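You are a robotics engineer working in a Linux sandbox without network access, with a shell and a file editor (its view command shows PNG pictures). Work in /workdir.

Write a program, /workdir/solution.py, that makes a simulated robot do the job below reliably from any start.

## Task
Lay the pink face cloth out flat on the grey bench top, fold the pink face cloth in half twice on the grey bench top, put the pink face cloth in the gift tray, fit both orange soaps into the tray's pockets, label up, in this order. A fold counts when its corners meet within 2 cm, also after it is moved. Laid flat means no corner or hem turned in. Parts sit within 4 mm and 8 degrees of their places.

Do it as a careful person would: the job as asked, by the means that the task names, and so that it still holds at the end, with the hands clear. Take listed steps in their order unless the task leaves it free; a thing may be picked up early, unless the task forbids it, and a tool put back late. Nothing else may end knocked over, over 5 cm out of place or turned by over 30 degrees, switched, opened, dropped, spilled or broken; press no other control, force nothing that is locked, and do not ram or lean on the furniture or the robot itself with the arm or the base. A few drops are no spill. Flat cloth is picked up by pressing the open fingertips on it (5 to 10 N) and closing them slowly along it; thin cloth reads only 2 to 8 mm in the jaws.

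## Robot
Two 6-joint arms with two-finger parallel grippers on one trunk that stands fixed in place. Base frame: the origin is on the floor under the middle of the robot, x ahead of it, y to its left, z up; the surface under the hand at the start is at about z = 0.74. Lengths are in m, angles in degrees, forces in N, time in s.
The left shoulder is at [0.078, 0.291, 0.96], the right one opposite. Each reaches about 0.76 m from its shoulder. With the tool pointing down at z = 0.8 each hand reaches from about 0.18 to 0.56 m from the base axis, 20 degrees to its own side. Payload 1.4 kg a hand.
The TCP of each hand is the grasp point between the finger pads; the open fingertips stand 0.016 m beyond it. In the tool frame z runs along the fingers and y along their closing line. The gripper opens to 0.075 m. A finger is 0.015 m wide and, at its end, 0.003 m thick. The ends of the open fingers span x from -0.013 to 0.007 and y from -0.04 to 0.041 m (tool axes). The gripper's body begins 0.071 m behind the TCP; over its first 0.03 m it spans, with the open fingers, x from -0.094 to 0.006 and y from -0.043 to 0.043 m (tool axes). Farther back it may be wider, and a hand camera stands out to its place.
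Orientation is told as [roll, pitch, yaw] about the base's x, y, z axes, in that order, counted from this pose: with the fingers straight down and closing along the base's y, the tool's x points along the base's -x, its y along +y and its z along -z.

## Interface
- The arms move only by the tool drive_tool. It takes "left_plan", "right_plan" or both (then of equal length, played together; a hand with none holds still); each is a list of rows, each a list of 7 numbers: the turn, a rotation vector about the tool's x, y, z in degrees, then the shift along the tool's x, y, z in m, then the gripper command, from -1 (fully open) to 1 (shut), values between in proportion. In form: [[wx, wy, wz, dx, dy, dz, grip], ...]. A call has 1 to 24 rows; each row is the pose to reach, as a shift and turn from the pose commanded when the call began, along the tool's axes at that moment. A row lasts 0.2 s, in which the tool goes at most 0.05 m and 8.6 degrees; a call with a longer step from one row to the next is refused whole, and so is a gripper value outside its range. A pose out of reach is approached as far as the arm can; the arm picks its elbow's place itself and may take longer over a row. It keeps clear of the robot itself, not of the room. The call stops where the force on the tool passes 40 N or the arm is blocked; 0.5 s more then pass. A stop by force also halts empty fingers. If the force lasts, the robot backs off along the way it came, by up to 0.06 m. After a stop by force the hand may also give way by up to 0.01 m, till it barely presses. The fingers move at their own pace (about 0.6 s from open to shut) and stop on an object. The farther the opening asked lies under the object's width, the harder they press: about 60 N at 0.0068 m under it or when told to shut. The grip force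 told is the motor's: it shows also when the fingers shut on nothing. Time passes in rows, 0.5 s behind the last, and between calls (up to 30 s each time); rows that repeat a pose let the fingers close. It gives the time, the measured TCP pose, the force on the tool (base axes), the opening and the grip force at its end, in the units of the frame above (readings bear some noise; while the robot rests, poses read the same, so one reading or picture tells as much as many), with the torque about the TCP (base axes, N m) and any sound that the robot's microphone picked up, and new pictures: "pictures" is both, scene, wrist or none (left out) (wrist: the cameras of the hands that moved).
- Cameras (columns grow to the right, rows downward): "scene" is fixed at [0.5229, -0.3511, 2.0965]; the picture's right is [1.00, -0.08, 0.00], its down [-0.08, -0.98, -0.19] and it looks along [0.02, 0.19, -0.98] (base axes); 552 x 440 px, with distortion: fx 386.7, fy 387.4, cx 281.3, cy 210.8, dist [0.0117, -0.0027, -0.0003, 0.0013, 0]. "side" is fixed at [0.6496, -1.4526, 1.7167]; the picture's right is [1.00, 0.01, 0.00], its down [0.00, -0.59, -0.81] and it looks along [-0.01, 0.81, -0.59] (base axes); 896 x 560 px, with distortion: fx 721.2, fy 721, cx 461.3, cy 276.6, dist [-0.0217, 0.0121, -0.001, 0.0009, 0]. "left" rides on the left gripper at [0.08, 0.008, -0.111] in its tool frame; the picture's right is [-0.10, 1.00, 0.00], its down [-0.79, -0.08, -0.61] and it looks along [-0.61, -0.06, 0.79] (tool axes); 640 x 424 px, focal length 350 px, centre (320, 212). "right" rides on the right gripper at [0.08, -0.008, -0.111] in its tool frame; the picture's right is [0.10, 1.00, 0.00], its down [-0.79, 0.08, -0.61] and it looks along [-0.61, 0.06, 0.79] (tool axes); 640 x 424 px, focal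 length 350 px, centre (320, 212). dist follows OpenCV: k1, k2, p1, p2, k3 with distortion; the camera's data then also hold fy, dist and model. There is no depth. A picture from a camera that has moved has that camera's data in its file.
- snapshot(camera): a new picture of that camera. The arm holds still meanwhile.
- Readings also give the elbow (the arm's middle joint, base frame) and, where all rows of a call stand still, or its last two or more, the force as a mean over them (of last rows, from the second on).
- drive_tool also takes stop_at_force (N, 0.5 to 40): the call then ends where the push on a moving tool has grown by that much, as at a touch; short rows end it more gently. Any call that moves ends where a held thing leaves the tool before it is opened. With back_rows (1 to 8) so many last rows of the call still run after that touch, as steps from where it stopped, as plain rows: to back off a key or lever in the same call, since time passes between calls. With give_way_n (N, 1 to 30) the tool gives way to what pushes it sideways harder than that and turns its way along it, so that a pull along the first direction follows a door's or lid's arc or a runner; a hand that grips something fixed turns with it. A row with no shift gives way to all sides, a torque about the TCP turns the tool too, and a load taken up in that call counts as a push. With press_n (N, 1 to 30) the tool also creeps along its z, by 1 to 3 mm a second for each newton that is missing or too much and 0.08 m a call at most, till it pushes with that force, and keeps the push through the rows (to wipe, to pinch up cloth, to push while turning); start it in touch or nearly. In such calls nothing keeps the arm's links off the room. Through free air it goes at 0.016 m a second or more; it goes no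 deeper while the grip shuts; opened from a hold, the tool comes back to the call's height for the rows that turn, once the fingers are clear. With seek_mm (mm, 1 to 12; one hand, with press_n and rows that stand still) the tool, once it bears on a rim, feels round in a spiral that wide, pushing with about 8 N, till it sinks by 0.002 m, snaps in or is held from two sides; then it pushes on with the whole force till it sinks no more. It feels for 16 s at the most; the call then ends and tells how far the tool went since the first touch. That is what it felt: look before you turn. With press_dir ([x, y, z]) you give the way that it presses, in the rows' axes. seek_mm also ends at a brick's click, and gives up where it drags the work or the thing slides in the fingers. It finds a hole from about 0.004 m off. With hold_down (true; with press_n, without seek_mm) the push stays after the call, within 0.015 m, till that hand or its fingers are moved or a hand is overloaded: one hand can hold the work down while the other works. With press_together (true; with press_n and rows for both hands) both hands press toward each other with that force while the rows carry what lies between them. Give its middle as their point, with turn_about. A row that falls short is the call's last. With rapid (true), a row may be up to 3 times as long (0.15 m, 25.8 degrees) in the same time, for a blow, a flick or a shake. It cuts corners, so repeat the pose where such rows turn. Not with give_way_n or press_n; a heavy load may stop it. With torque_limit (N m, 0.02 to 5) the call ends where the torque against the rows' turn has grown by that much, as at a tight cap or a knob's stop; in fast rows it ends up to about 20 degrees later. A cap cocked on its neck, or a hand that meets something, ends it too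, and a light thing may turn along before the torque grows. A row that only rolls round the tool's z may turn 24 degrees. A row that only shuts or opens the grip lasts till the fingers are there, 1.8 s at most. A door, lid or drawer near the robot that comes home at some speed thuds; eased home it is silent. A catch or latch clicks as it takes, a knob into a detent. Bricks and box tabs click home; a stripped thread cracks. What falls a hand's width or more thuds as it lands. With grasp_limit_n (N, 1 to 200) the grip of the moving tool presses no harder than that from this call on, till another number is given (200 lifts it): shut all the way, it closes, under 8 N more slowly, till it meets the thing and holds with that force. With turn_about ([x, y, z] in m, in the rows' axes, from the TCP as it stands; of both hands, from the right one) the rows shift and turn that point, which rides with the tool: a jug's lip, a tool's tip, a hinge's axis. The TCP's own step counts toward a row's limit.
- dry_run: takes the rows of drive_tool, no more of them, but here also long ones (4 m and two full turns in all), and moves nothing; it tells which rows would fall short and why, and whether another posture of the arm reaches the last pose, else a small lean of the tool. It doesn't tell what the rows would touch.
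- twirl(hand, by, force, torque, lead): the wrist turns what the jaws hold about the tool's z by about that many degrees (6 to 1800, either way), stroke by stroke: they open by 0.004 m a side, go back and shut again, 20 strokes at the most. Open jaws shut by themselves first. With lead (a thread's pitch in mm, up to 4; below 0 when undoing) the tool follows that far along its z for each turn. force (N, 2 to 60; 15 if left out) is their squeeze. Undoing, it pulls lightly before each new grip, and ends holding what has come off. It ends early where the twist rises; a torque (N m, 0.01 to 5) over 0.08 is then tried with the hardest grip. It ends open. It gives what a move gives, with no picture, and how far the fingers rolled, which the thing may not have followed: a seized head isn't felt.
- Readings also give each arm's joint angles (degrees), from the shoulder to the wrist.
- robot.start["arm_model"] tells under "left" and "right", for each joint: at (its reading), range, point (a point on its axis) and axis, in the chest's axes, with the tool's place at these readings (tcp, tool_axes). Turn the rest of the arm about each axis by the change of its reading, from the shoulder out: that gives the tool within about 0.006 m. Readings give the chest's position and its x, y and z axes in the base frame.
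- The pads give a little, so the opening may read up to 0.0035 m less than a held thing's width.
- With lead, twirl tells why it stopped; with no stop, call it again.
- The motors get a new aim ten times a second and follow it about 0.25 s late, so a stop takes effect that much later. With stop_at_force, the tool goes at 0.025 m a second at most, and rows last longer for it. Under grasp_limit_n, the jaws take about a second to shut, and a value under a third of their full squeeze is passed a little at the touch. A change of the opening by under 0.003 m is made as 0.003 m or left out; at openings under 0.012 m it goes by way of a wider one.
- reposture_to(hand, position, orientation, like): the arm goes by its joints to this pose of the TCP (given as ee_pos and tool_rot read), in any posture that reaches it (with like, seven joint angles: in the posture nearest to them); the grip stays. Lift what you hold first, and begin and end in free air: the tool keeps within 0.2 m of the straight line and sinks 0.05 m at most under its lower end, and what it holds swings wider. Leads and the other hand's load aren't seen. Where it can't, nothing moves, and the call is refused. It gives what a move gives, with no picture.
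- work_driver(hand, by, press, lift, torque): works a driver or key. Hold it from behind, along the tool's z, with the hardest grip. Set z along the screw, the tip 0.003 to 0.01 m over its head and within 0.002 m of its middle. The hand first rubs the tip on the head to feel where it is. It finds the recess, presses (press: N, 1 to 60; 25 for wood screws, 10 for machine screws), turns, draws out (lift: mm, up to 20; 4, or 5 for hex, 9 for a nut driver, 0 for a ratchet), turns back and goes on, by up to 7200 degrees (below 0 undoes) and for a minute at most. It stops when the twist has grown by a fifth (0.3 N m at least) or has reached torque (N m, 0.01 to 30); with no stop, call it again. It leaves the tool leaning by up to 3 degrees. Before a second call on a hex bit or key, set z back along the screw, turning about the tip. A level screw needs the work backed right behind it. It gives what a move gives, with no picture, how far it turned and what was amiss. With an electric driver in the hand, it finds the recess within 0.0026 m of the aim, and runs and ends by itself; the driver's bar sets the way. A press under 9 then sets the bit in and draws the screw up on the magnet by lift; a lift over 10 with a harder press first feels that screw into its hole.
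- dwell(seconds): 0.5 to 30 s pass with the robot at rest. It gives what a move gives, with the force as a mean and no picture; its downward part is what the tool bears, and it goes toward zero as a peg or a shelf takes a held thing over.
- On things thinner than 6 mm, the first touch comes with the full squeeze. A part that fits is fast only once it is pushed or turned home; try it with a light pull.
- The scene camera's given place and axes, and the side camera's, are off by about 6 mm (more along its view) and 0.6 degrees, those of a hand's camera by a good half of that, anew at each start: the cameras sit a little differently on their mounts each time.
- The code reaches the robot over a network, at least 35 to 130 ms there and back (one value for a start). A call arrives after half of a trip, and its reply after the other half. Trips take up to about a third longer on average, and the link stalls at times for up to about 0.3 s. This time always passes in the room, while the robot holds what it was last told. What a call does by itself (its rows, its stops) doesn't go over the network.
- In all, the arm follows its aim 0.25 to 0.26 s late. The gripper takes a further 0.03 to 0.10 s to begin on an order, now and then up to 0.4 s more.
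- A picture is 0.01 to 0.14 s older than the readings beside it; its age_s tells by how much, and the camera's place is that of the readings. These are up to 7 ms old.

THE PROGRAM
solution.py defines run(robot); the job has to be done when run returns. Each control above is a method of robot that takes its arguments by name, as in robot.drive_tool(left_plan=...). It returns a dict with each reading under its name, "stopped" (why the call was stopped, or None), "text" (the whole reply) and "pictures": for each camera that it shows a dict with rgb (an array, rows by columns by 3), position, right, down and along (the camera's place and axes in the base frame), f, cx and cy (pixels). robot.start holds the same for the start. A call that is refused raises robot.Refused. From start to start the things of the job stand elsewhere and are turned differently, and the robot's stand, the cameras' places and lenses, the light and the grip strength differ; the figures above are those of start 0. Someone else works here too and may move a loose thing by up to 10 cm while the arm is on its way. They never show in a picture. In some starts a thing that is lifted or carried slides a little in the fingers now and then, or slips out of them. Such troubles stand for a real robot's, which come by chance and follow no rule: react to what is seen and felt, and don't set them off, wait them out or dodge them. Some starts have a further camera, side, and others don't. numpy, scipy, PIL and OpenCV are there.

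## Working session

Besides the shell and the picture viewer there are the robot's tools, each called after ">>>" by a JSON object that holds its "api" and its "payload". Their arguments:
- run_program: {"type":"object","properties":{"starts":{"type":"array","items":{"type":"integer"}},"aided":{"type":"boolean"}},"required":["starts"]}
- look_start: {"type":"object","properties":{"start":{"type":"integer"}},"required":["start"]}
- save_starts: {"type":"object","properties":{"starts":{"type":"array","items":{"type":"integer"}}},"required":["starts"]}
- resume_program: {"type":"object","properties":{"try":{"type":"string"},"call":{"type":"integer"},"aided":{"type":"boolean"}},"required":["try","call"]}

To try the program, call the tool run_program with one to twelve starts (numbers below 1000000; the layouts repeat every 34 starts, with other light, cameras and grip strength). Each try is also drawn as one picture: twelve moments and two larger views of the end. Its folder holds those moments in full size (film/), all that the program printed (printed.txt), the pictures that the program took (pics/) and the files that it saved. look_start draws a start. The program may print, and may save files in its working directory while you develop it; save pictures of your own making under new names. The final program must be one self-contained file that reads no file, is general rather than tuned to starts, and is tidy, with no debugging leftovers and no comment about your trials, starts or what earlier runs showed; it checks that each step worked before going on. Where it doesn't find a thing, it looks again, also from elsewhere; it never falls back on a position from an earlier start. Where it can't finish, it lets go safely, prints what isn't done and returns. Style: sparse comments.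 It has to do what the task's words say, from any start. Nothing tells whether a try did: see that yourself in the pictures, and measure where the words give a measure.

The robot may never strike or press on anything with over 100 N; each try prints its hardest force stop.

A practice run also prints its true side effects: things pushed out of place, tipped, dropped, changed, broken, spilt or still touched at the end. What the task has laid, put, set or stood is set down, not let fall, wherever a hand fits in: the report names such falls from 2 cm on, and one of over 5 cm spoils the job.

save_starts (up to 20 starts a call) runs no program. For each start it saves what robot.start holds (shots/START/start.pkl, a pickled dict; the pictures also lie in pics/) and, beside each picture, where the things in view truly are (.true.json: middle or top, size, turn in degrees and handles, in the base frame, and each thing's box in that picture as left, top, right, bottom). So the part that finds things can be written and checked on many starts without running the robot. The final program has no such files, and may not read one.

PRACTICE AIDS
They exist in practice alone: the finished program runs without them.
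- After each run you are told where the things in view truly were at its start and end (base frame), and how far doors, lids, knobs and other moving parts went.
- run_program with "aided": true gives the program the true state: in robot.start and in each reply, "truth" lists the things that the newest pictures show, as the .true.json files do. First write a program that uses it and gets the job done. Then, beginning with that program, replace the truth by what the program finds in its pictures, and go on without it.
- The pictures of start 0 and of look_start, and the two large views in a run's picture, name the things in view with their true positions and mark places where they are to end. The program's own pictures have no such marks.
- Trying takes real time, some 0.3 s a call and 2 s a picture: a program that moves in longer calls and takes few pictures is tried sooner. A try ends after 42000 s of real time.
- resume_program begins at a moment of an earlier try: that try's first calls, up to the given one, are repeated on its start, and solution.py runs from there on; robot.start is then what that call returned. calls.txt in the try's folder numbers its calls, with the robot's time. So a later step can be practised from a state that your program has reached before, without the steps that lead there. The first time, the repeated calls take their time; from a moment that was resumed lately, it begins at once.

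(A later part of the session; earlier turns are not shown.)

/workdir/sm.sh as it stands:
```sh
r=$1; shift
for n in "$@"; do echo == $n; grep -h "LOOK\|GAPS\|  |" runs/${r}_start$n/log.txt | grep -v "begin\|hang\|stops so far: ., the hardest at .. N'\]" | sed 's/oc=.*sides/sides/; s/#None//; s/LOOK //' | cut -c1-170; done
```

```bash
cd /workdir; sh sm.sh 007 0 4 7 1 20 8 11 17 21 22 26 33
```

```text
== 0
pull2 # open=0.89 top=0.761 sides=[0.266, 0.254, 0.175, 0.245]
   | ['stopped in row 3 (right hand): the held thing left the tool; the commanded pose is now the measured one']
laid0 # open=0.94 top=0.77 sides=[0.267, 0.253, 0.251, 0.266]
   | ["right hand out of reach, approached as far as the arm can: row 8 (row 8: the arm would meet the robot's body; short by 0.034 m and 5.0 degrees)"]
   | ["right hand out of reach, approached as far as the arm can: row 1 (row 1: the arm would meet the robot's body; short by 0.012 m and 0.0 degrees)"]
   | ["right hand out of reach, approached as far as the arm can: row 1 (row 1: the arm would meet the robot's body; short by 0.014 m and 1.0 degrees)"]
   | ['right hand out of reach, approached as far as the arm can: row 11 (row 11: joint 4 at its end (1 is at the shoulder); short by 0.012 m and 2.0 degrees)']
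fold1 var0 # open=0.94 top=0.77 sides=[0.267, 0.253, 0.251, 0.266]
GAPS [267, 251] [[265, -32], [247, -44]]
== 4
pull1 # open=0.78 top=0.772 sides=[0.177, 0.26, 0.204, 0.188]
laid1 # open=0.96 top=0.762 sides=[0.201, 0.26, 0.258, 0.245]
laid2 # open=1.0 top=0.748 sides=[0.261, 0.261, 0.264, 0.266]
fold1 var0 # open=0.56 top=0.763 sides=[0.038, 0.254, 0.05, 0.269]
GAPS [38, 50] [[-37, 9], [-50, -5]]
== 7
pull2 # open=0.85 top=0.766 sides=[0.267, 0.244, 0.173, 0.251]
   | ['stopped in row 4 (right hand): the held thing left the tool; the commanded pose is now the measured one']
laid2 # open=0.94 top=0.762 sides=[0.261, 0.262, 0.245, 0.266]
laid0 # open=1.0 top=0.75 sides=[0.261, 0.265, 0.263, 0.267]
   | ["right hand out of reach, approached as far as the arm can: row 7 (row 7: the arm would meet the robot's body; short by 0.006 m and 1.0 degrees)"]
   | ["right hand out of reach, approached as far as the arm can: row 1 (row 1: the arm would meet the robot's body; short by 0.011 m and 0.0 degrees)"]
   | ["right hand out of reach, approached as far as the arm can: row 1 (row 1: the arm would meet the robot's body; short by 0.014 m and 1.0 degrees)"]
   | ['right hand out of reach, approached as far as the arm can: row 11 (row 11: joint 4 at its end (1 is at the shoulder); short by 0.011 m and 1.0 degrees)']
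fold1 var0 # open=1.0 top=0.75 sides=[0.261, 0.265, 0.263, 0.267]
GAPS [261, 263] [[259, -33], [261, -36]]
== 1
pull1 # open=0.61 top=0.779 sides=[0.161, 0.255, 0.18, 0.151]
laid0 # open=1.0 top=0.747 sides=[0.26, 0.26, 0.26, 0.268]
   | ['stops so far: 1', 'stopped in row 22 (left hand): the arm was blocked (arm near the other arm); the commanded pose is now the measured one']
   | ['left hand out of reach, approached as far as the arm can: row 7 (row 7: the arm would meet the other arm; short by 0.012 m and 0.0 degrees)', 'right hand out of re
   | ['stops so far: 1']
   | ['stops so far: 1']
   | ['stops so far: 1']
   | ['stops so far: 1']
   | ['stops so far: 1']
fold1 var1 # open=1.0 top=0.747 sides=[0.26, 0.263, 0.262, 0.268]
GAPS [260, 262] [[260, -5], [262, -10]]
== 20
pull2 # open=0.91 top=0.759 sides=[0.267, 0.26, 0.173, 0.245]
laid1 # open=1.0 top=0.747 sides=[0.267, 0.263, 0.264, 0.267]
   | ["right hand out of reach, approached as far as the arm can: row 9 (row 9: the arm would meet the robot's body; short by 0.013 m and 3.0 degrees)"]
   | ['right hand out of reach, approached as far as the arm can: row 14 (row 14: joint 1 at its end (1 is at the shoulder); short by 0.022 m and 4.0 degrees)']
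fold1 var1 # open=1.0 top=0.747 sides=[0.267, 0.263, 0.264, 0.267]
GAPS [267, 264] [[266, -25], [262, -29]]
== 8
pull1 # open=0.74 top=0.766 sides=[0.199, 0.253, 0.209, 0.164]
laid2 # open=0.88 top=0.76 sides=[0.209, 0.26, 0.201, 0.267]
laid0 # open=0.86 top=0.758 sides=[0.202, 0.258, 0.209, 0.268]
== 11
pull2 # open=0.85 top=0.77 sides=[0.267, 0.226, 0.175, 0.244]
   | ['left hand out of reach, approached as far as the arm can: row 15 (row 15: the arm would meet the other arm; short by 0.004 m and 1.0 degrees)']
   | ['right hand out of reach, approached as far as the arm can: row 2 (row 2: the arm would meet the other arm; short by 0.004 m and 0.0 degrees)']
   | ['right hand out of reach, approached as far as the arm can: row 8 (row 8: joint 4 at its end (1 is at the shoulder); short by 0.012 m and 0.0 degrees)']
   | ['right hand out of reach, approached as far as the arm can: row 1 (row 1: joint 4 at its end (1 is at the shoulder); short by 0.008 m and 2.0 degrees)']
   | ['right hand out of reach, approached as far as the arm can: row 1 (row 1: joint 4 at its end (1 is at the shoulder); short by 0.037 m and 0.0 degrees)']
   | ['left hand out of reach, approached as far as the arm can: row 5 (row 5: joint 4 at its end (1 is at the shoulder); short by 0.012 m and 4.0 degrees)']
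laid0 # open=0.85 top=0.77 sides=[0.267, 0.226, 0.175, 0.244]
   | ["right hand out of reach, approached as far as the arm can: row 9 (row 9: the arm would meet the robot's body; short by 0.027 m and 4.0 degrees)"]
   | ["right hand out of reach, approached as far as the arm can: row 1 (row 1: the arm would meet the robot's body; short by 0.004 m and 0.0 degrees)"]
   | ["right hand out of reach, approached as far as the arm can: row 1 (row 1: the arm would meet the robot's body; short by 0.015 m and 1.0 degrees)"]
   | ['left hand out of reach, approached as far as the arm can: row 7 (row 7: joint 4 at its end (1 is at the shoulder); short by 0.017 m and 0.0 degrees)']
   | ['left hand out of reach, approached as far as the arm can: row 1 (row 1: joint 4 at its end (1 is at the shoulder); short by 0.014 m and 2.0 degrees)']
   | ['left hand out of reach, approached as far as the arm can: row 1 (row 1: joint 4 at its end (1 is at the shoulder); short by 0.044 m and 2.0 degrees)']
   | ['left hand out of reach, approached as far as the arm can: row 2 (row 2: joint 4 at its end (1 is at the shoulder); short by 0.014 m and 4.0 degrees)']
laid1 # open=0.85 top=0.77 sides=[0.267, 0.226, 0.175, 0.244]
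== 17
pull1 # open=0.78 top=0.765 sides=[0.194, 0.26, 0.206, 0.158]
   | ['stopped in row 6 (right hand): the held thing left the tool; the commanded pose is now the measured one']
laid1 # open=0.5 top=0.766 sides=[0.225, 0.24, 0.121, 0.104]
  | EXC 0))
== 21
pull2 # open=0.9 top=0.759 sides=[0.265, 0.255, 0.175, 0.25]
laid2 # open=0.99 top=0.753 sides=[0.264, 0.261, 0.256, 0.267]
   | ["right hand out of reach, approached as far as the arm can: row 1 (row 1: the arm would meet the robot's body; short by 0.014 m and 2.0 degrees)"]
fold1 var2 # open=0.5 top=0.761 sides=[0.021, 0.244, 0.005, 0.262]
GAPS [21, 5] [[-15, 15], [0, -5]]
fold2 var2 # open=0.28 top=0.771 sides=[0.013, 0.038, 0.003, 0.023]
GAPS [13, 3, 23, 38, 26, 35] [[-6, 12], [0, -3], [-4, -23]]
== 22
pull1 # open=0.45 top=0.78 sides=[0.137, 0.045, 0.251, 0.174]
pull2 # open=0.77 top=0.77 sides=[0.185, 0.253, 0.224, 0.216]
   | ["left hand out of reach, approached as far as the arm can: row 1 (row 1: the arm would meet the robot's body; short by 0.004 m and 0.0 degrees)"]
laid0 # open=0.99 top=0.756 sides=[0.265, 0.262, 0.257, 0.268]
   | ["right hand out of reach, approached as far as the arm can: row 2 (row 2: the arm would meet the robot's body; short by 0.015 m and 0.0 degrees)"]
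   | ["right hand out of reach, approached as far as the arm can: row 1 (row 1: the arm would meet the robot's body; short by 0.012 m and 0.0 degrees)"]
   | ["right hand out of reach, approached as far as the arm can: row 1 (row 1: the arm would meet the robot's body; short by 0.014 m and 2.0 degrees)"]
   | ['right hand out of reach, approached as far as the arm can: row 1 (row 1: joint 4 at its end (1 is at the shoulder); short by 0.011 m and 0.0 degrees)']
fold1 var3 # open=0.99 top=0.756 sides=[0.265, 0.262, 0.257, 0.268]
GAPS [265, 257] [[264, -28], [255, -33]]
== 26
pull2 # open=0.8 top=0.768 sides=[0.213, 0.237, 0.169, 0.226]
   | ['stopped in row 4 (right hand): the held thing left the tool; the commanded pose is now the measured one']
laid1 # open=1.0 top=0.751 sides=[0.266, 0.261, 0.263, 0.267]
   | ["right hand out of reach, approached as far as the arm can: row 2 (row 2: the arm would meet the robot's body; short by 0.018 m and 0.0 degrees)"]
   | ["right hand out of reach, approached as far as the arm can: row 1 (row 1: the arm would meet the robot's body; short by 0.013 m and 0.0 degrees)"]
   | ["right hand out of reach, approached as far as the arm can: row 1 (row 1: the arm would meet the robot's body; short by 0.014 m and 2.0 degrees)"]
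   | ['right hand out of reach, approached as far as the arm can: row 2 (row 2: joint 4 at its end (1 is at the shoulder); short by 0.017 m and 0.0 degrees)']
fold1 var3 # open=1.0 top=0.751 sides=[0.266, 0.261, 0.263, 0.267]
GAPS [266, 263] [[261, -49], [257, -54]]
== 33
pull1 # open=0.64 top=0.773 sides=[0.149, 0.243, 0.18, 0.161]
pull2 # open=0.75 top=0.771 sides=[0.169, 0.23, 0.188, 0.197]
   | ['right hand out of reach, approached as far as the arm can: row 16 (row 16: the arm would meet the other arm; short by 0.017 m and 3.0 degrees)']
   | ['left hand out of reach, approached as far as the arm can: row 1 (row 1: the arm would meet the other arm; short by 0.019 m and 3.0 degrees)', 'right hand out of re
   | ['left hand out of reach, approached as far as the arm can: row 1 (row 1: the arm would meet the other arm; short by 0.009 m and 1.0 degrees)']
   | ['right hand out of reach, approached as far as the arm can: row 1 (row 1: the arm would meet the other arm; short by 0.018 m and 0.0 degrees)']
   | ["left hand out of reach, approached as far as the arm can: row 7 (row 7: the arm would meet the robot's body; short by 0.017 m and 6.0 degrees)"]
laid2 # open=0.75 top=0.771 sides=[0.169, 0.23, 0.188, 0.197]
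   | ["left hand out of reach, approached as far as the arm can: row 1 (row 1: the arm would meet the robot's body; short by 0.045 m and 0.0 degrees)"]
   | ["left hand out of reach, approached as far as the arm can: row 1 (row 1: the arm would meet the robot's body; short by 0.012 m and 0.0 degrees)"]
   | ["left hand out of reach, approached as far as the arm can: row 1 (row 1: the arm would meet the robot's body; short by 0.005 m and 0.0 degrees)"]
   | ['left hand out of reach, approached as far as the arm can: row 11 (row 11: joint 4 at its end (1 is at the shoulder); short by 0.021 m and 0.0 degrees)']
   | ['left hand out of reach, approached as far as the arm can: row 1 (row 1: joint 4 at its end (1 is at the shoulder); short by 0.018 m and 2.0 degrees)']
   | ['left hand out of reach, approached as far as the arm can: row 1 (row 1: joint 4 at its end (1 is at the shoulder); short by 0.042 m and 3.0 degrees)']
   | ['left hand out of reach, approached as far as the arm can: row 2 (row 2: joint 4 at its end (1 is at the shoulder); short by 0.007 m and 2.0 degrees)']
laid0 # open=0.75 top=0.771 sides=[0.169, 0.23, 0.188, 0.197]
```

```bash
cd /workdir; ls; cat lib0.py; cat kin.py
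```

```text
e1.py
e2.py
e3.py
e4.py
e5.py
ex.py
fake.py
geo.py
keys.py
kin.py
lib0.py
lib1.py
log.txt
mk.sh
mont.py
ov.py
pics
pv.py
runs
shots
sm.sh
solution.py
start0
v
import math, time, pickle
import numpy as np, cv2
from scipy.spatial.transform import Rotation as Rot
np.set_printoptions(precision=4, suppress=True, linewidth=200)
DOWN = np.diag([-1.0, 1.0, -1.0])
def rot_of(rpy): return Rot.from_euler('xyz', rpy, degrees=True).as_matrix() @ DOWN
def rpy_of(R): return Rot.from_matrix(R @ DOWN).as_euler('xyz', degrees=True)
def tool(yaw, tilt=0.0, toward=0.0):
    a = math.radians(toward)
    lean = Rot.from_rotvec(math.radians(tilt) * np.array([math.sin(a), -math.cos(a), 0])).as_matrix()
    return lean @ rot_of([0, 0, yaw])
def gcmd(w): return float(np.clip(1 - 2 * w / 0.075, -1, 1))
class Bot:
    def __init__(s, robot):
        s.r = robot; s.last = robot.start; s.cmd = {}; s.grip = {}
        s.log=[]
        for h in ('left', 'right'):
            s.cmd[h] = s.pose(h); w=robot.start[h+'_width']; s.grip[h] = 1.0 if robot.start[h+'_finger_force']>3 else gcmd(w)
    def pose(s, h): return np.array(s.last[h + '_ee_pos'], float), rot_of(s.last[h + '_tool_rot'])
    def show(s, h, tag=''):
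        p, R = s.pose(h); L = s.last
        print(f"{tag:10s} t={L['time_s']:.1f} {h[0]} p={p} err={(p - s.cmd[h][0]) * 1000} rot={L[h + '_tool_rot']} F={L[h + '_wrist_force']} w={L[h + '_width']} ff={L[h + '_finger_force']} j={L[h+'_joint angles']} stop={L['stopped']}")
    def move(s, step=0.03, hold=0, pictures=None, **kw):
        paths = {h: kw.pop(h) for h in ('left', 'right') if h in kw}
        n = len(next(iter(paths.values())))
        seq = {h: [] for h in paths}; cur = {h: (*s.cmd[h], s.grip[h]) for h in paths}
        for i in range(n):
            tg = {}; m = 1
            for h in paths:
                p, R, g = paths[h][i]
                p = cur[h][0] if p is None else np.array(p, float); R = cur[h][1] if R is None else R; g = cur[h][2] if g is None else g
                rv = Rot.from_matrix(cur[h][1].T @ R).as_rotvec(); tg[h] = (p, R, g, rv)
                m = max(m, math.ceil(np.linalg.norm(p - cur[h][0]) / step-1e-6), math.ceil(math.degrees(np.linalg.norm(rv)) / 8.0))
            for h in paths:
                p, R, g, rv = tg[h]; p0, R0, g0 = cur[h]
                for k in range(1, m + 1):
                    f = k / m
                    seq[h].append((p0 + f * (p - p0), R0 @ Rot.from_rotvec(f * rv).as_matrix(), g0 + f * (g - g0)))
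                cur[h] = (p, R, g)
        for h in paths: seq[h] += [seq[h][-1]] * hold
        N = len(next(iter(seq.values())))
        for a in range(0, N, 24):
            args = {}
            for h in paths:
                p0, R0 = s.cmd[h]
                args[h + '_plan'] = [[*map(float, np.degrees(Rot.from_matrix(R0.T @ R).as_rotvec())), *map(float, R0.T @ (p - p0)), float(g)] for p, R, g in seq[h][a:a + 24]]
            if pictures and a + 24 >= N: args['pictures'] = pictures
            s.last = s.r.drive_tool(**args, **kw)
            for h in paths:
                p, R, g = seq[h][a:a + 24][-1]; s.cmd[h] = (p, R); s.grip[h] = g
            extra=[l for l in s.last['text'].split('\n') if not l.startswith(('left_','right_','time_s','chest','left joints','right joints'))]
            if extra: print('   |',extra)
            if s.last['stopped']:
                for h in paths: s.cmd[h] = s.pose(h)
                break
        return s.last
    def snap(s, cam):
        s.last = s.r.snapshot(camera=cam); return s.last['pictures'][cam]
def cloth_truth(r):
    for t in r.get('truth', []):
        if 'cloth' in t['name']: return t
SIGN = {'left': 1.0, 'right': -1.0}
UPPER, FORE, WRIST, BEND = 0.264, 0.2522, 0.0737, math.radians(13.76)
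HAND = np.array([0.044, 0.0, 0.1666])
LIMITS = np.radians([[-148, 173], [-88, 118], [2, 175], [-88, 88], [2, 178], [-118, 118]])
def rx(a): c, s = math.cos(a), math.sin(a); return np.array([[1, 0, 0], [0, c, -s], [0, s, c]])
def ry(a): c, s = math.cos(a), math.sin(a); return np.array([[c, 0, s], [0, 1, 0], [-s, 0, c]])
def rz(a): c, s = math.cos(a), math.sin(a); return np.array([[c, -s, 0], [s, c, 0], [0, 0, 1]])
def base_of(h): return np.array([0.06, 0.3 * SIGN[h], 0.96])
def fk(h, q):
    s = SIGN[h]; A = rz(-s * q[0]); r, l = A[:, 0], A[:, 1]; up = np.array([0, 0, 1.0])
    d = lambda a: r * math.sin(a) + up * math.cos(a)
    sh = base_of(h) + 0.02 * r; el = sh + UPPER * d(q[1]); wp = el + FORE * d(q[1] + q[2] - BEND)
    t = q[1] + q[2] + q[3]; W = wp + WRIST * d(t)
    B = A @ ry(t - math.pi); C = B @ rx(s * (q[4] - math.pi / 2)); R = C @ rz(s * q[5]) @ DOWN
    p = W + R @ HAND
    ax = np.array([-s * up, l, l, l, s * B[:, 0], s * C[:, 2]]); pts = np.array([base_of(h), sh, el, wp, W, W])
    return p, R, np.vstack([np.cross(ax, p - pts).T, ax.T]), pts
def ik(h, p, R):
    s = SIGN[h]; W = p - R @ HAND - base_of(h); psi = math.atan2(W[1], W[0])
    M = rz(-psi) @ R @ DOWN
    a, b, c = math.atan2(M[0, 2], M[2, 2]), math.asin(-np.clip(M[1, 2], -1, 1)), math.atan2(M[1, 0], M[1, 1])
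    t = a + math.pi
    x, z = math.hypot(W[0], W[1]) - 0.02 - WRIST * math.sin(t), W[2] - WRIST * math.cos(t)
    k = (x * x + z * z - UPPER ** 2 - FORE ** 2) / (2 * UPPER * FORE)
    if abs(k) > 1: return None
    e = math.acos(k); q1 = math.atan2(x, z) - math.atan2(FORE * math.sin(e), UPPER + FORE * k)
    return np.array([-s * psi, q1, e + BEND, t - q1 - e - BEND, s * b + math.pi / 2, s * c])
def joints(reading, h): return np.radians(np.delete(reading[h + '_joint angles'], 2))
```

```bash
cd /workdir; cat lib1.py; cat ex.py; cat e5.py; cat mk.sh fake.py sm.sh
```

```text
TABLE=0.74; TIP=0.016; UP=np.array([0,0,1.0])
STIFF=np.array([80,80,80,10,10,10.0]); DRAG=np.radians([0.3,1.2,0.9,0.65,0.4,0.55])
LOG=open('log.txt','w')
def log(*a): print(*a,file=LOG,flush=True)
def unit(v): v=np.array(v,float); return v/max(np.linalg.norm(v),1e-9)
def ang(v): return math.degrees(math.atan2(v[1],v[0]))
def dirv(a): return np.array([math.cos(math.radians(a)),math.sin(math.radians(a))])
def wrap(a,m=360): return (a+m/2)%m-m/2
def P(xy,h): return np.array([xy[0],xy[1],TABLE+TIP+h])
def ok(h,p,R,m=4):
    q=ik(h,p,R)
    if q is None: return False
    m=math.radians(m)
    return bool(np.all(q>LIMITS[:,0]+m) and np.all(q<LIMITS[:,1]-m) and q[2]>math.radians(32))
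def pitched(yaw,t): return rz(math.radians(yaw))@ry(-math.radians(t))@DOWN
def lean(h,p,R0,most=70):
    r=ang((p-base_of(h))[:2]); a=math.radians(r); ax=np.array([math.sin(a),-math.cos(a),0])
    for dy in (0,10,-10,20,-20,30,-30,45,-45):
        for t in range(0,most+1,2):
            R=Rot.from_rotvec(ax*math.radians(t)).as_matrix()@rz(math.radians(dy))@R0
            if ok(h,p,R): return R
    raise RuntimeError(f'reach {h} {p} {rpy_of(R0)}')
def grasp_pose(h,xy,close,prefer=0,free=90):
    best=None; r=ang(np.array(xy)-base_of(h)[:2])
    for dy in range(-free,free+1,5):
        for flip in (0,180):
            yaw=r+wrap(close-90+dy+flip-r)
            for t in sorted(range(-32,33,4),key=abs):
                R=pitched(yaw,t)
                if all(ok(h,P(xy,z),R) for z in (-0.03,0,0.05)):
                    c=abs(dy)+0.7*abs(t)+0.15*abs(wrap(yaw-r-prefer))
                    if best is None or c<best[0]: best=(c,yaw,t)
                    break
    if best is None: raise RuntimeError(f'no grasp {h} {xy}')
    return best[1:]
class Bot2:
    def __init__(s,robot):
        s.r=robot; s.last=robot.start; s.cmd={}; s.want={}; s.grip={}; s.play={}; s.bias={}; s.t0=time.time()
        for h in SIGN:
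            s.cmd[h]=s.pose(h); s.want[h]=s.pose(h); s.play[h]=np.zeros(6); s.bias[h]=np.zeros(6)
            s.grip[h]=1.0 if robot.start[h+'_finger_force']>3 else gcmd(robot.start[h+'_width'])
    def pose(s,h): return np.array(s.last[h+'_ee_pos'],float),rot_of(s.last[h+'_tool_rot'])
    def show(s,h,tag=''):
        p,R=s.pose(h); L=s.last
        log(f"{tag:8s} t={L['time_s']:.1f}/{time.time()-s.t0:.0f} {h[0]} p={p} e={((p-s.want[h][0])*1000).round(1)} rot={L[h+'_tool_rot']} F={L.get(h+'_mean force',L[h+'_wrist_force'])} w={L[h+'_width']} ff={L[h+'_finger_force']}",L['stopped'] or '')
    def move(s,step=0.03,hold=0,pictures=None,push=0,**kw):
        paths={h:kw.pop(h) for h in SIGN if h in kw}
        seq={h:[] for h in paths}; cur={h:(*s.want[h],s.grip[h]) for h in paths}
        for i in range(len(next(iter(paths.values())))):
            tg={}; m=1
            for h in paths:
                p,R,g=paths[h][i]; p0,R0,g0=cur[h]
                p=p0 if p is None else np.array(p,float); R=R0 if R is None else R; g=g0 if g is None else g
                rv=Rot.from_matrix(R0.T@R).as_rotvec(); tg[h]=(p,R,g,rv)
                m=max(m,math.ceil(np.linalg.norm(p-p0)/step-1e-6),math.ceil(math.degrees(np.linalg.norm(rv))/7.5))
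            for h in paths:
                p,R,g,rv=tg[h]; p0,R0,g0=cur[h]
                for k in range(1,m+1):
                    f=k/m; seq[h].append((p0+f*(p-p0),R0@Rot.from_rotvec(f*rv).as_matrix(),g0+f*(g-g0)))
                cur[h]=(p,R,g)
        aims={}
        for h in paths:
            q0=ik(h,*s.want[h]); aims[h]=[]
            for p,R,g in seq[h]:
                q=ik(h,p,R)
                if q is None or q0 is None: aims[h].append((p,R,g)); q0=q; continue
                s.play[h]=np.clip(s.play[h]+(q-q0)/math.radians(0.25),-1,1); q0=q
                dq=DRAG*s.play[h]+s.bias[h]
                if push: dq=dq+fk(h,q)[2][:3].T@(-push*UP)/STIFF
                aims[h].append((*fk(h,q+dq)[:2],g))
            s.want[h]=cur[h][:2]
        rows={h:[] for h in paths}; prev={h:s.cmd[h] for h in paths}
        for i in range(len(next(iter(aims.values())))):
            m=max(max(math.ceil(np.linalg.norm(aims[h][i][0]-prev[h][0])/0.049),math.ceil(math.degrees(Rot.from_matrix(prev[h][1].T@aims[h][i][1]).magnitude())/8.5),1) for h in paths)
            for h in paths:
                p,R,g=aims[h][i]; p0,R0=prev[h]; rv=Rot.from_matrix(R0.T@R).as_rotvec()
                rows[h]+=[(p0+k/m*(p-p0),R0@Rot.from_rotvec(k/m*rv).as_matrix(),g) for k in range(1,m+1)]; prev[h]=(p,R)
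        for h in paths: rows[h]+=[rows[h][-1]]*hold
        N=len(next(iter(rows.values())))
        for a in range(0,N,24):
            args={}
            for h in paths:
                p0,R0=s.cmd[h]
                args[h+'_plan']=[[*map(float,np.degrees(Rot.from_matrix(R0.T@R).as_rotvec())),*map(float,R0.T@(p-p0)),float(g)] for p,R,g in rows[h][a:a+24]]
            if pictures and a+24>=N: args['pictures']=pictures
            s.last=s.r.drive_tool(**args,**kw)
            for h in paths:
                p,R,g=rows[h][a:a+24][-1]; s.cmd[h]=(p,R); s.grip[h]=g
            extra=[l for l in s.last['text'].split('\n') if not l.startswith(('left_','right_','time_s','chest','left joints','right joints'))]
            if extra: log('   |',extra)
            if s.last['stopped']:
                for h in paths: s.cmd[h]=s.want[h]=s.pose(h)
                break
        return s.last
    def look(s,tag='',cam='scene'):
        r=s.r.snapshot(camera=cam); c=cloth_truth(r)
        if c is None: log('no cloth truth'); return s.oc
        s.oc=np.array(c['own_corners']); s.ct=c
        log(f"LOOK {tag} #{r.get('taken')} open={c['lies_open']} top={c['top_z']} oc={s.oc.round(3).tolist()} sides={[round(float(np.linalg.norm(s.oc[i,:2]-s.oc[(i+1)%4,:2])),3) for i in range(4)]}")
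        return s.oc
    def pinch(s,jobs,w=0.04,force=6,hover=0.04,pic=None,n=5):
        Rs={h:pitched(*j[1]) for h,j in jobs.items()}
        s.move(step=0.045,**{h:[(P(s.want[h][0],max(0.09,s.want[h][0][2]-TABLE-TIP-0.1)) ,None,gcmd(w)),(P(j[0],0.09),lean(h,P(j[0],0.09),Rs[h]),None),(P(j[0],hover),Rs[h],None)] for h,j in jobs.items()},pictures=pic)
        s.move(step=0.015,**{h:[(P(j[0],0.002),None,None)] for h,j in jobs.items()})
        for h in jobs: s.show(h,'touch')
        s.move(push=force,**{h:[(None,None,None)]+[(None,None,gcmd(x)) for x in np.linspace(w,0,n+1)[1:]]+[(None,None,None)] for h in jobs},pictures=pic)
        for h in jobs: s.show(h,'pinch')
    def release(s,hands,w=0.04,pic=None,up=0.09):
        s.move(**{h:[(None,None,gcmd(w))] for h in hands})
        s.move(**{h:[(s.want[h][0]+up*UP,lean(h,s.want[h][0]+up*UP,s.want[h][1]),None)] for h in hands},pictures=pic)
    def park(s,hands=('left',),pic=None):
        s.move(step=0.048,**{h:[([0.22,0.5*SIGN[h],0.92],tool(40*SIGN[h]),None)] for h in hands},pictures=pic)
def which(robot):
    k=np.array(robot.start['pictures']['scene']['position'])
    return min(KEYS,key=lambda i:np.linalg.norm(KEYS[i]-k))
S=0.26
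def carry(b,h,pts,yaw,step=0.02,pic=None,t=0):
    b.move(step=step,**{h:[(P(xy,z),lean(h,P(xy,z),pitched(yaw,t)),None) for xy,z in pts]},pictures=pic); b.show(h,'carry')
def carry2(b,paths,Rs,step=0.02,pic=None,hold=0):
    b.move(step=step,pictures=pic,hold=hold,**{h:[(P(xy,z),lean(h,P(xy,z),Rs[h]),None) for xy,z in paths[h]] for h in paths})
    for h in paths: b.show(h,'carry2')
def diag(b,k):
    oc=b.oc[:,:2]; return unit(np.array(b.ct['centre'][:2])-oc[k])
def pull(b,k,to,z=0.02,h='left'):
    d=diag(b,k); xy=b.oc[k,:2]+0.02*d
    y0,t=grasp_pose(h,xy,ang(d)+90); b.pinch({h:(xy,(y0,t))}); to=np.array(to); d=unit(to-xy); L=np.linalg.norm(to-xy)
    carry(b,h,[(xy+d*min(0.01,L/3),z),(to-d*min(0.02,L/3),z),(to,0.004)],y0,step=0.03); b.release([h]); b.park([h]); b.look(f'pull{k}')
def gaps(b,pairs): log('GAPS',[round(float(np.linalg.norm(b.oc[i,:2]-b.oc[j,:2]))*1000) for i,j in pairs],[((b.oc[i,:2]-b.oc[j,:2])*1000).round().astype(int).tolist() for i,j in pairs[:3]])
ALL=[(0,1),(3,2),(0,3),(1,2),(0,2),(1,3)]
def tri(a,c,top,end):
    return [(a+(c-a)*f,z) for f,z in ((0.05,0.25*top),(0.38,0.92*top),(0.5,top),(0.62,0.92*top),(0.95,end+0.2*top),(1,end))]
def lay(b,y,var,x0=0.27):
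    oc=b.oc[:,:2]; v=unit(oc[1]-oc[2]); u=np.array([v[1],-v[0]]); jobs={}
    for h,k in (('left',1),('right',2)):
        d=unit(u-SIGN[h]*v); xy=oc[k]+0.02*d; jobs[h]=(xy,grasp_pose(h,xy,ang(d)+90))
    b.pinch(jobs); turn=-ang(u); Rs={h:tool(jobs[h][1][0]+turn) for h in SIGN}; W=0.115
    def pts(L): return {h:[((x0+x,y+SIGN[h]*W),z) for x,z in L] for h in SIGN}
    A=pts([(0.14,0.16),(0.28,0.275)])
    for h in SIGN: A[h].insert(0,(jobs[h][0],0.05))
    carry2(b,A,Rs,step=0.025,hold=4); b.look('hang','side')
    if var==0: carry2(b,pts([(0.255,0.26),(0.20,0.225),(0.10,0.12),(0.03,0.035),(0,0.006)]),Rs,step=0.02)
    if var==1: carry2(b,pts([(0.255,0.26),(0.20,0.225),(0.10,0.12),(0.03,0.035),(0,0.006)]),Rs,step=0.04)
    if var==2: carry2(b,pts([(0.24,0.245),(0.12,0.125),(0.03,0.035),(0,0.006)]),Rs,step=0.04)
    b.release(list(SIGN)); b.park(list(SIGN)); b.look(f'laid{var}')
def flat(b):
    o=b.oc[:,:2]; return min(np.linalg.norm(o[i]-o[(i+1)%4]) for i in range(4))>0.25
def fold1(b,var):
    oc=b.oc[:,:2].copy(); u=unit(oc[0]+oc[3]-oc[1]-oc[2]); v=unit(oc[0]+oc[1]-oc[2]-oc[3]); jobs={}; paths={}
    for h,k,j in (('left',1,0),('right',2,3)):
        w=-SIGN[h]*v
        if var==0: off=0.013*(u+w); close=ang(u+w)+90; back=0.013*(w-u); op=0.036
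        if var==1: off=0.002*u+0.022*w; close=ang(u); back=0.022*w-0.008*u; op=0.04
        if var==2: off=0.012*u+0.002*w; close=ang(v); back=0.008*w-0.012*u; op=0.04
        if var==3: off=0.003*(u+w); close=ang(u+w); back=0.008*(w-u); op=0.045
        xy=oc[k]+off; jobs[h]=(xy,grasp_pose(h,xy,close)); paths[h]=tri(xy,oc[j]+back,0.10,0.010)
    b.pinch(jobs,w=op,pic='wrist'); Rs={h:pitched(*jobs[h][1]) for h in SIGN}
    carry2(b,paths,Rs,pic='wrist'); b.release(list(SIGN),w=0.03,up=0.05,pic='wrist'); b.park(list(SIGN)); b.look(f'fold1 var{var}'); gaps(b,ALL[:2])
    return u,v
def begin(robot):
    b=Bot2(robot); b.look('begin'); return b
def main(robot):
    b=begin(robot); n=which(robot)
    i=[0,4,7,1,20,8,11,17,21,22,26,33].index(n)
    b.park(list(SIGN))
    if i%2==0: pull(b,2,(0.30,0.03),0.03)
    else:
        pull(b,1,(0.29,0.27),0.02)
        if np.linalg.norm(b.oc[2,:2]-[0.06,-0.3])>0.55 or np.linalg.norm(b.oc[2,:2]-b.oc[1,:2])<0.2: pull(b,2,(0.30,0.03),0.03)
    for it in range(2):
        lay(b,0.15,(i+it)%3)
        if flat(b): break
    else: return
    u,v=fold1(b,i//3)
    o=b.oc[:,:2]
    if max(np.linalg.norm(o[0]-o[1]),np.linalg.norm(o[2]-o[3]))>0.04: return
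    var=i%3; side=[0.06,0.035,0.05][var]; w=[0.04,0.04,0.05][var]
    xy=(o[0]+o[1])/2-side*u-[0.002,0.002,0.01][var]*v; to=(o[2]+o[3])/2-side*u+0.01*v
    y0,t=grasp_pose('left',xy,ang(v),free=20); b.pinch({'left':(xy,(y0,t))},w=w,pic='wrist')
    carry(b,'left',tri(xy,to,0.10,0.018),y0,t=t,pic='wrist'); b.release(['left'],w=0.04,up=0.05,pic='wrist')
    b.park(); b.look(f'fold2 var{var}'); gaps(b,ALL)
def run(robot):
    import traceback
    try: main(robot)
    except Exception: log('  | EXC',traceback.format_exc()[-300:])
#!/bin/sh
cat lib0.py kin.py lib1.py keys.py "$@" > solution.py
import pickle,json,sys,numpy as np
src=open('solution.py').read(); G={}; exec(src,G)
class Fake:
    class Refused(Exception): pass
    def __init__(s,n):
        s.start=pickle.load(open(f'shots/{n}/start.pkl','rb')); s.start['truth']=json.load(open(f'shots/{n}/pics/000_scene.true.json'))['things']; s.st=dict(s.start); s.n=0
    def drive_tool(s,**k):
        s.st=dict(s.st); s.st['text']=''
        for h in('left','right'):
            if h+'_plan' in k:
                rows=np.array(k[h+'_plan']); assert len(rows)<=24
                assert np.linalg.norm(np.diff(np.vstack([np.zeros(3),rows[:,3:6]]),axis=0),axis=1).max()<=0.05
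                R=G['rot_of'](s.st[h+'_tool_rot']); r=rows[-1]
                s.st[h+'_ee_pos']=list(np.array(s.st[h+'_ee_pos'])+R@r[3:6]); s.st[h+'_tool_rot']=list(G['rpy_of'](R@G['Rot'].from_rotvec(r[:3],degrees=True).as_matrix()))
        s.st['time_s']+=0.2*len(rows)+0.6
        return s.st
    def snapshot(s,camera): return dict(truth=s.start['truth'],pictures=s.start['pictures'])
for n in map(int,sys.argv[1:]):
    f=Fake(n)
    try: G['run'](f); print(n,'ok',f.st['time_s'])
    except RuntimeError as e: print(n,e)
r=$1; shift
for n in "$@"; do echo == $n; grep -h "LOOK\|GAPS\|  |" runs/${r}_start$n/log.txt | grep -v "begin\|hang\|stops so far: ., the hardest at .. N'\]" | sed 's/oc=.*sides/sides/; s/#None//; s/LOOK //' | cut -c1-170; done
```

```bash
cd /workdir; cat geo.py pv.py ov.py mont.py; ls runs/007_start21 runs/007_start21/pics; cat runs/007_start21/log.txt | cut -c1-220
```

```text
import numpy as np, cv2
def project(cam,P):
    P=np.atleast_2d(P)-np.array(cam['position'])
    R=np.array([cam['right'],cam['down'],cam['along']])
    c=P@R.T; x=c[:,0]/c[:,2]; y=c[:,1]/c[:,2]
    d=cam.get('dist')
    if d is not None:
        k1,k2,p1,p2,k3=d; r2=x*x+y*y; g=1+k1*r2+k2*r2*r2+k3*r2**3
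        x,y=x*g+2*p1*x*y+p2*(r2+2*x*x), y*g+p1*(r2+2*y*y)+2*p2*x*y
    return np.c_[cam['f']*x+cam['cx'],cam.get('fy',cam['f'])*y+cam['cy']]
def ortho(cam,rgb,c,half,res,z):
    n=int(2*half/res); u=(np.arange(n)-n/2+.5)*res
    X=c[0]-u[:,None]+0*u[None]; Y=c[1]-u[None]+0*u[:,None]
    uv=project(cam,np.c_[X.ravel(),Y.ravel(),np.full(n*n,z)]).astype(np.float32).reshape(n,n,2)
    return cv2.remap(rgb,uv[...,0],uv[...,1],cv2.INTER_CUBIC)
import sys,glob,cv2
from mont import mont
d=glob.glob('runs/'+sys.argv[1]+'*')[0]; cols=int(sys.argv[2]); w=int(sys.argv[3])
fs=[]
for a in sys.argv[4:]: fs+=sorted(glob.glob(d+'/pics/'+a+'*.png')) or sorted(glob.glob(d+'/'+a+'*.png')) or sorted(glob.glob(d+'/'+a+'*.jpg'))
ims=[]
for f in fs:
    im=cv2.imread(f); cv2.putText(im,f.split('/')[-1][:-4],(5,22),0,0.7,(0,0,255),2); ims.append(im)
mont(ims,cols,'v/m0.png',(w,int(w*ims[0].shape[0]/ims[0].shape[1]))); print(len(ims))
import sys,glob,cv2,json,re
from mont import mont
from geo import *
run=sys.argv[1]; cols=int(sys.argv[2]); c=eval(sys.argv[3]) if len(sys.argv)>3 else (0.42,0.17); px=int(sys.argv[4]) if len(sys.argv)>4 else 300
ims=[]
for d in sorted(glob.glob('runs/'+run+'*/'),key=lambda s:int(re.findall(r'start(\d+)',s)[0])):
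    for f in sorted(glob.glob(d+'pics/*_scene.png'))[1:]:
        cam=json.load(open(f[:-3]+'json')) if glob.glob(f[:-3]+'json') else json.load(open(d+'pics/000_scene.json'))
        im=ortho(cam,cv2.imread(f),c,0.27,0.54/px,0.743)
        cv2.putText(im,re.findall(r'start(\d+)',d)[0]+':'+f.split('/')[-1][:3],(5,20),0,0.6,(0,0,255),2); ims.append(im)
mont(ims,cols,'v/m0.png'); print(len(ims))
import cv2,numpy as np,sys
def mont(ims,cols,out,sz=None):
    if sz is None: sz=(max(i.shape[1] for i in ims),max(i.shape[0] for i in ims))
    ims=[cv2.resize(i,sz,interpolation=cv2.INTER_AREA if i.shape[1]>sz[0] else cv2.INTER_CUBIC) for i in ims]
    while len(ims)%cols: ims.append(np.zeros_like(ims[0]))
    cv2.imwrite(out,np.vstack([np.hstack(ims[i:i+cols]) for i in range(0,len(ims),cols)]))
runs/007_start21:
calls.txt
film
film.png
log.txt
pics
printed.txt
solution.py

runs/007_start21/pics:
000_left.json
000_left.png
000_right.json
000_right.png
000_scene.json
000_scene.png
000_side.json
000_side.png
001_scene.json
001_scene.png
013_scene.json
013_scene.png
020_side.json
020_side.png
027_scene.json
027_scene.png
028_left.json
028_left.png
028_right.json
028_right.png
031_left.json
031_left.png
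031_right.json
031_right.png
032_left.json
032_left.png
032_right.json
032_right.png
035_left.json
035_left.png
035_right.json
035_right.png
038_scene.json
038_scene.png
039_left.json
039_left.png
041_left.json
041_left.png
043_left.json
043_left.png
046_left.json
046_left.png
048_scene.json
048_scene.png
LOOK begin # open=0.47 top=0.793 oc=[[0.559, 0.304, 0.742], [0.438, 0.312, 0.748], [0.453, 0.185, 0.743], [0.614, 0.181, 0.743]] sides=[0.121, 0.128, 0.161, 0.135]
touch    t=7.1/21 l p=[0.4637 0.1927 0.7592] e=[-4.6 -5.2  1.2] rot=[-0.1, 1.1, 39.8] F=[1.2, 0.2, 4.4] w=0.04 ff=0.1 
pinch    t=10.0/52 l p=[0.4674 0.192  0.757 ] e=[-0.9 -5.9 -1. ] rot=[-0.8, 0.5, 40.2] F=[-0.2, -0.28, 8.62] w=0.0036 ff=58.2 
carry    t=12.8/87 l p=[0.2963 0.0307 0.761 ] e=[-3.7  0.7  1. ] rot=[0.2, 1.0, 40.0] F=[1.4, 1.6, 6.5] w=0.0036 ff=58.0 
LOOK pull2 # open=0.9 top=0.759 oc=[[0.567, 0.295, 0.743], [0.302, 0.284, 0.746], [0.292, 0.029, 0.745], [0.463, 0.068, 0.743]] sides=[0.265, 0.255, 0.175, 0.25]
touch    t=23.5/140 l p=[0.3077 0.2676 0.7581] e=[-7.9 -1.7  0.1] rot=[-1.5, 0.6, -47.3] F=[0.6, 0.6, 6.5] w=0.0396 ff=0.0 
touch    t=23.5/140 r p=[0.3014 0.0413 0.7592] e=[-5.3 -1.3  1.2] rot=[0.0, 0.7, 43.0] F=[-1.4, 1.1, 2.9] w=0.0396 ff=0.1 
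pinch    t=31.2/229 l p=[0.3122 0.2682 0.7565] e=[-3.4 -1.1 -1.5] rot=[-0.3, 0.3, -47.8] F=[-0.02, 0.06, 10.43] w=0.0032 ff=57.8 
pinch    t=31.2/229 r p=[0.3062 0.0381 0.7575] e=[-0.5 -4.5 -0.5] rot=[-1.7, 0.4, 43.6] F=[-1.15, -0.88, 9.82] w=0.0065 ff=12.3 
carry2   t=36.2/294 l p=[0.5479 0.2625 1.0284] e=[-2.1 -2.5 -2.6] rot=[15.1, -18.0, -47.5] F=[-12.62, 0.79, -6.82] w=0.0032 ff=57.9 
carry2   t=36.2/294 r p=[0.5516 0.0369 1.033 ] e=[1.6 1.9 2. ] rot=[-10.7, -45.4, 49.4] F=[4.57, 3.87, 0.06] w=0.0054 ff=6.1 
LOOK hang # open=0.13 top=1.049 oc=[[0.576, 0.263, 0.777], [0.544, 0.264, 0.994], [0.543, 0.038, 1.025], [0.575, 0.001, 0.816]] sides=[0.032, 0.226, 0.049, 0.262]
carry2   t=39.7/340 l p=[0.2665 0.2624 0.7619] e=[-3.5 -2.6 -0.1] rot=[-1.3, 0.2, -45.5] F=[1.0, 0.4, 5.2] w=0.0029 ff=58.7 
carry2   t=39.7/340 r p=[0.2701 0.0376 0.7639] e=[0.1 2.6 1.9] rot=[0.4, -0.1, 45.4] F=[4.8, 7.4, -1.7] w=0.0036 ff=57.8 
LOOK laid2 # open=0.99 top=0.753 oc=[[0.519, 0.277, 0.743], [0.255, 0.286, 0.745], [0.249, 0.025, 0.747], [0.505, 0.01, 0.744]] sides=[0.264, 0.261, 0.256, 0.267]
touch    t=50.4/393 l p=[0.2591 0.2816 0.758 ] e=[-7.8 -1.8  0. ] rot=[-0.7, 1.4, -2.1] F=[-0.3, 1.1, 5.3] w=0.04 ff=0.1 
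touch    t=50.4/393 r p=[0.2539 0.0256 0.7618] e=[-7.2 -0.8  3.8] rot=[-0.4, 1.5, -1.9] F=[0.4, 0.6, 7.2] w=0.0396 ff=0.2 
   | ["right hand out of reach, approached as far as the arm can: row 1 (row 1: the arm would meet the robot's body; short by 0.014 m and 2.0 degrees)"]
pinch    t=51.2/403 l p=[0.2591 0.2818 0.7573] e=[-7.8 -1.6 -0.7] rot=[-0.7, 1.4, -2.1] F=[-0.9, 1.1, 11.2] w=0.04 ff=0.0 
pinch    t=51.2/403 r p=[0.2539 0.0256 0.7617] e=[-7.2 -0.8  3.7] rot=[-0.4, 1.5, -1.9] F=[0.8, 0.7, 6.8] w=0.0396 ff=0.1 
carry2   t=56.0/453 l p=[0.5024 0.265  0.7694] e=[-4.3 -4.6  3.4] rot=[-1.0, 0.4, -2.1] F=[-13.6, 0.2, 1.6] w=0.0022 ff=57.7 
carry2   t=56.0/453 r p=[0.4901 0.0225 0.7761] e=[-3.2  4.  10.1] rot=[8.2, -8.3, -3.0] F=[0.9, 2.5, 2.7] w=0.0018 ff=58.0 
LOOK fold1 var2 # open=0.5 top=0.761 oc=[[0.532, 0.273, 0.743], [0.547, 0.258, 0.748], [0.509, 0.017, 0.754], [0.509, 0.012, 0.744]] sides=[0.021, 0.244, 0.005, 0.262]
GAPS [21, 5] [[-15, 15], [0, -5]]
touch    t=66.1/495 l p=[0.4858 0.253  0.7602] e=[-3.4 -4.8  2.2] rot=[-1.0, 0.6, -2.5] F=[0.5, -1.0, 3.8] w=0.05 ff=0.1 
pinch    t=78.1/585 l p=[0.4857 0.2495 0.7578] e=[-3.5 -8.3 -0.2] rot=[-1.9, 0.6, -2.7] F=[-0.44, -0.41, 9.84] w=0.0076 ff=39.3 
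carry    t=82.7/630 l p=[0.4599 0.025  0.7787] e=[ 0.5 -1.8  4.7] rot=[-0.8, -0.1, -2.6] F=[-11.1, 7.9, 3.0] w=0.0072 ff=37.3 
LOOK fold2 var2 # open=0.28 top=0.771 oc=[[0.507, 0.007, 0.749], [0.513, -0.005, 0.745], [0.511, 0.033, 0.748], [0.511, 0.03, 0.743]] sides=[0.013, 0.038, 0.003, 0.023]
GAPS [13, 3, 23, 38, 26, 35] [[-6, 12], [0, -3], [-4, -23]]
```

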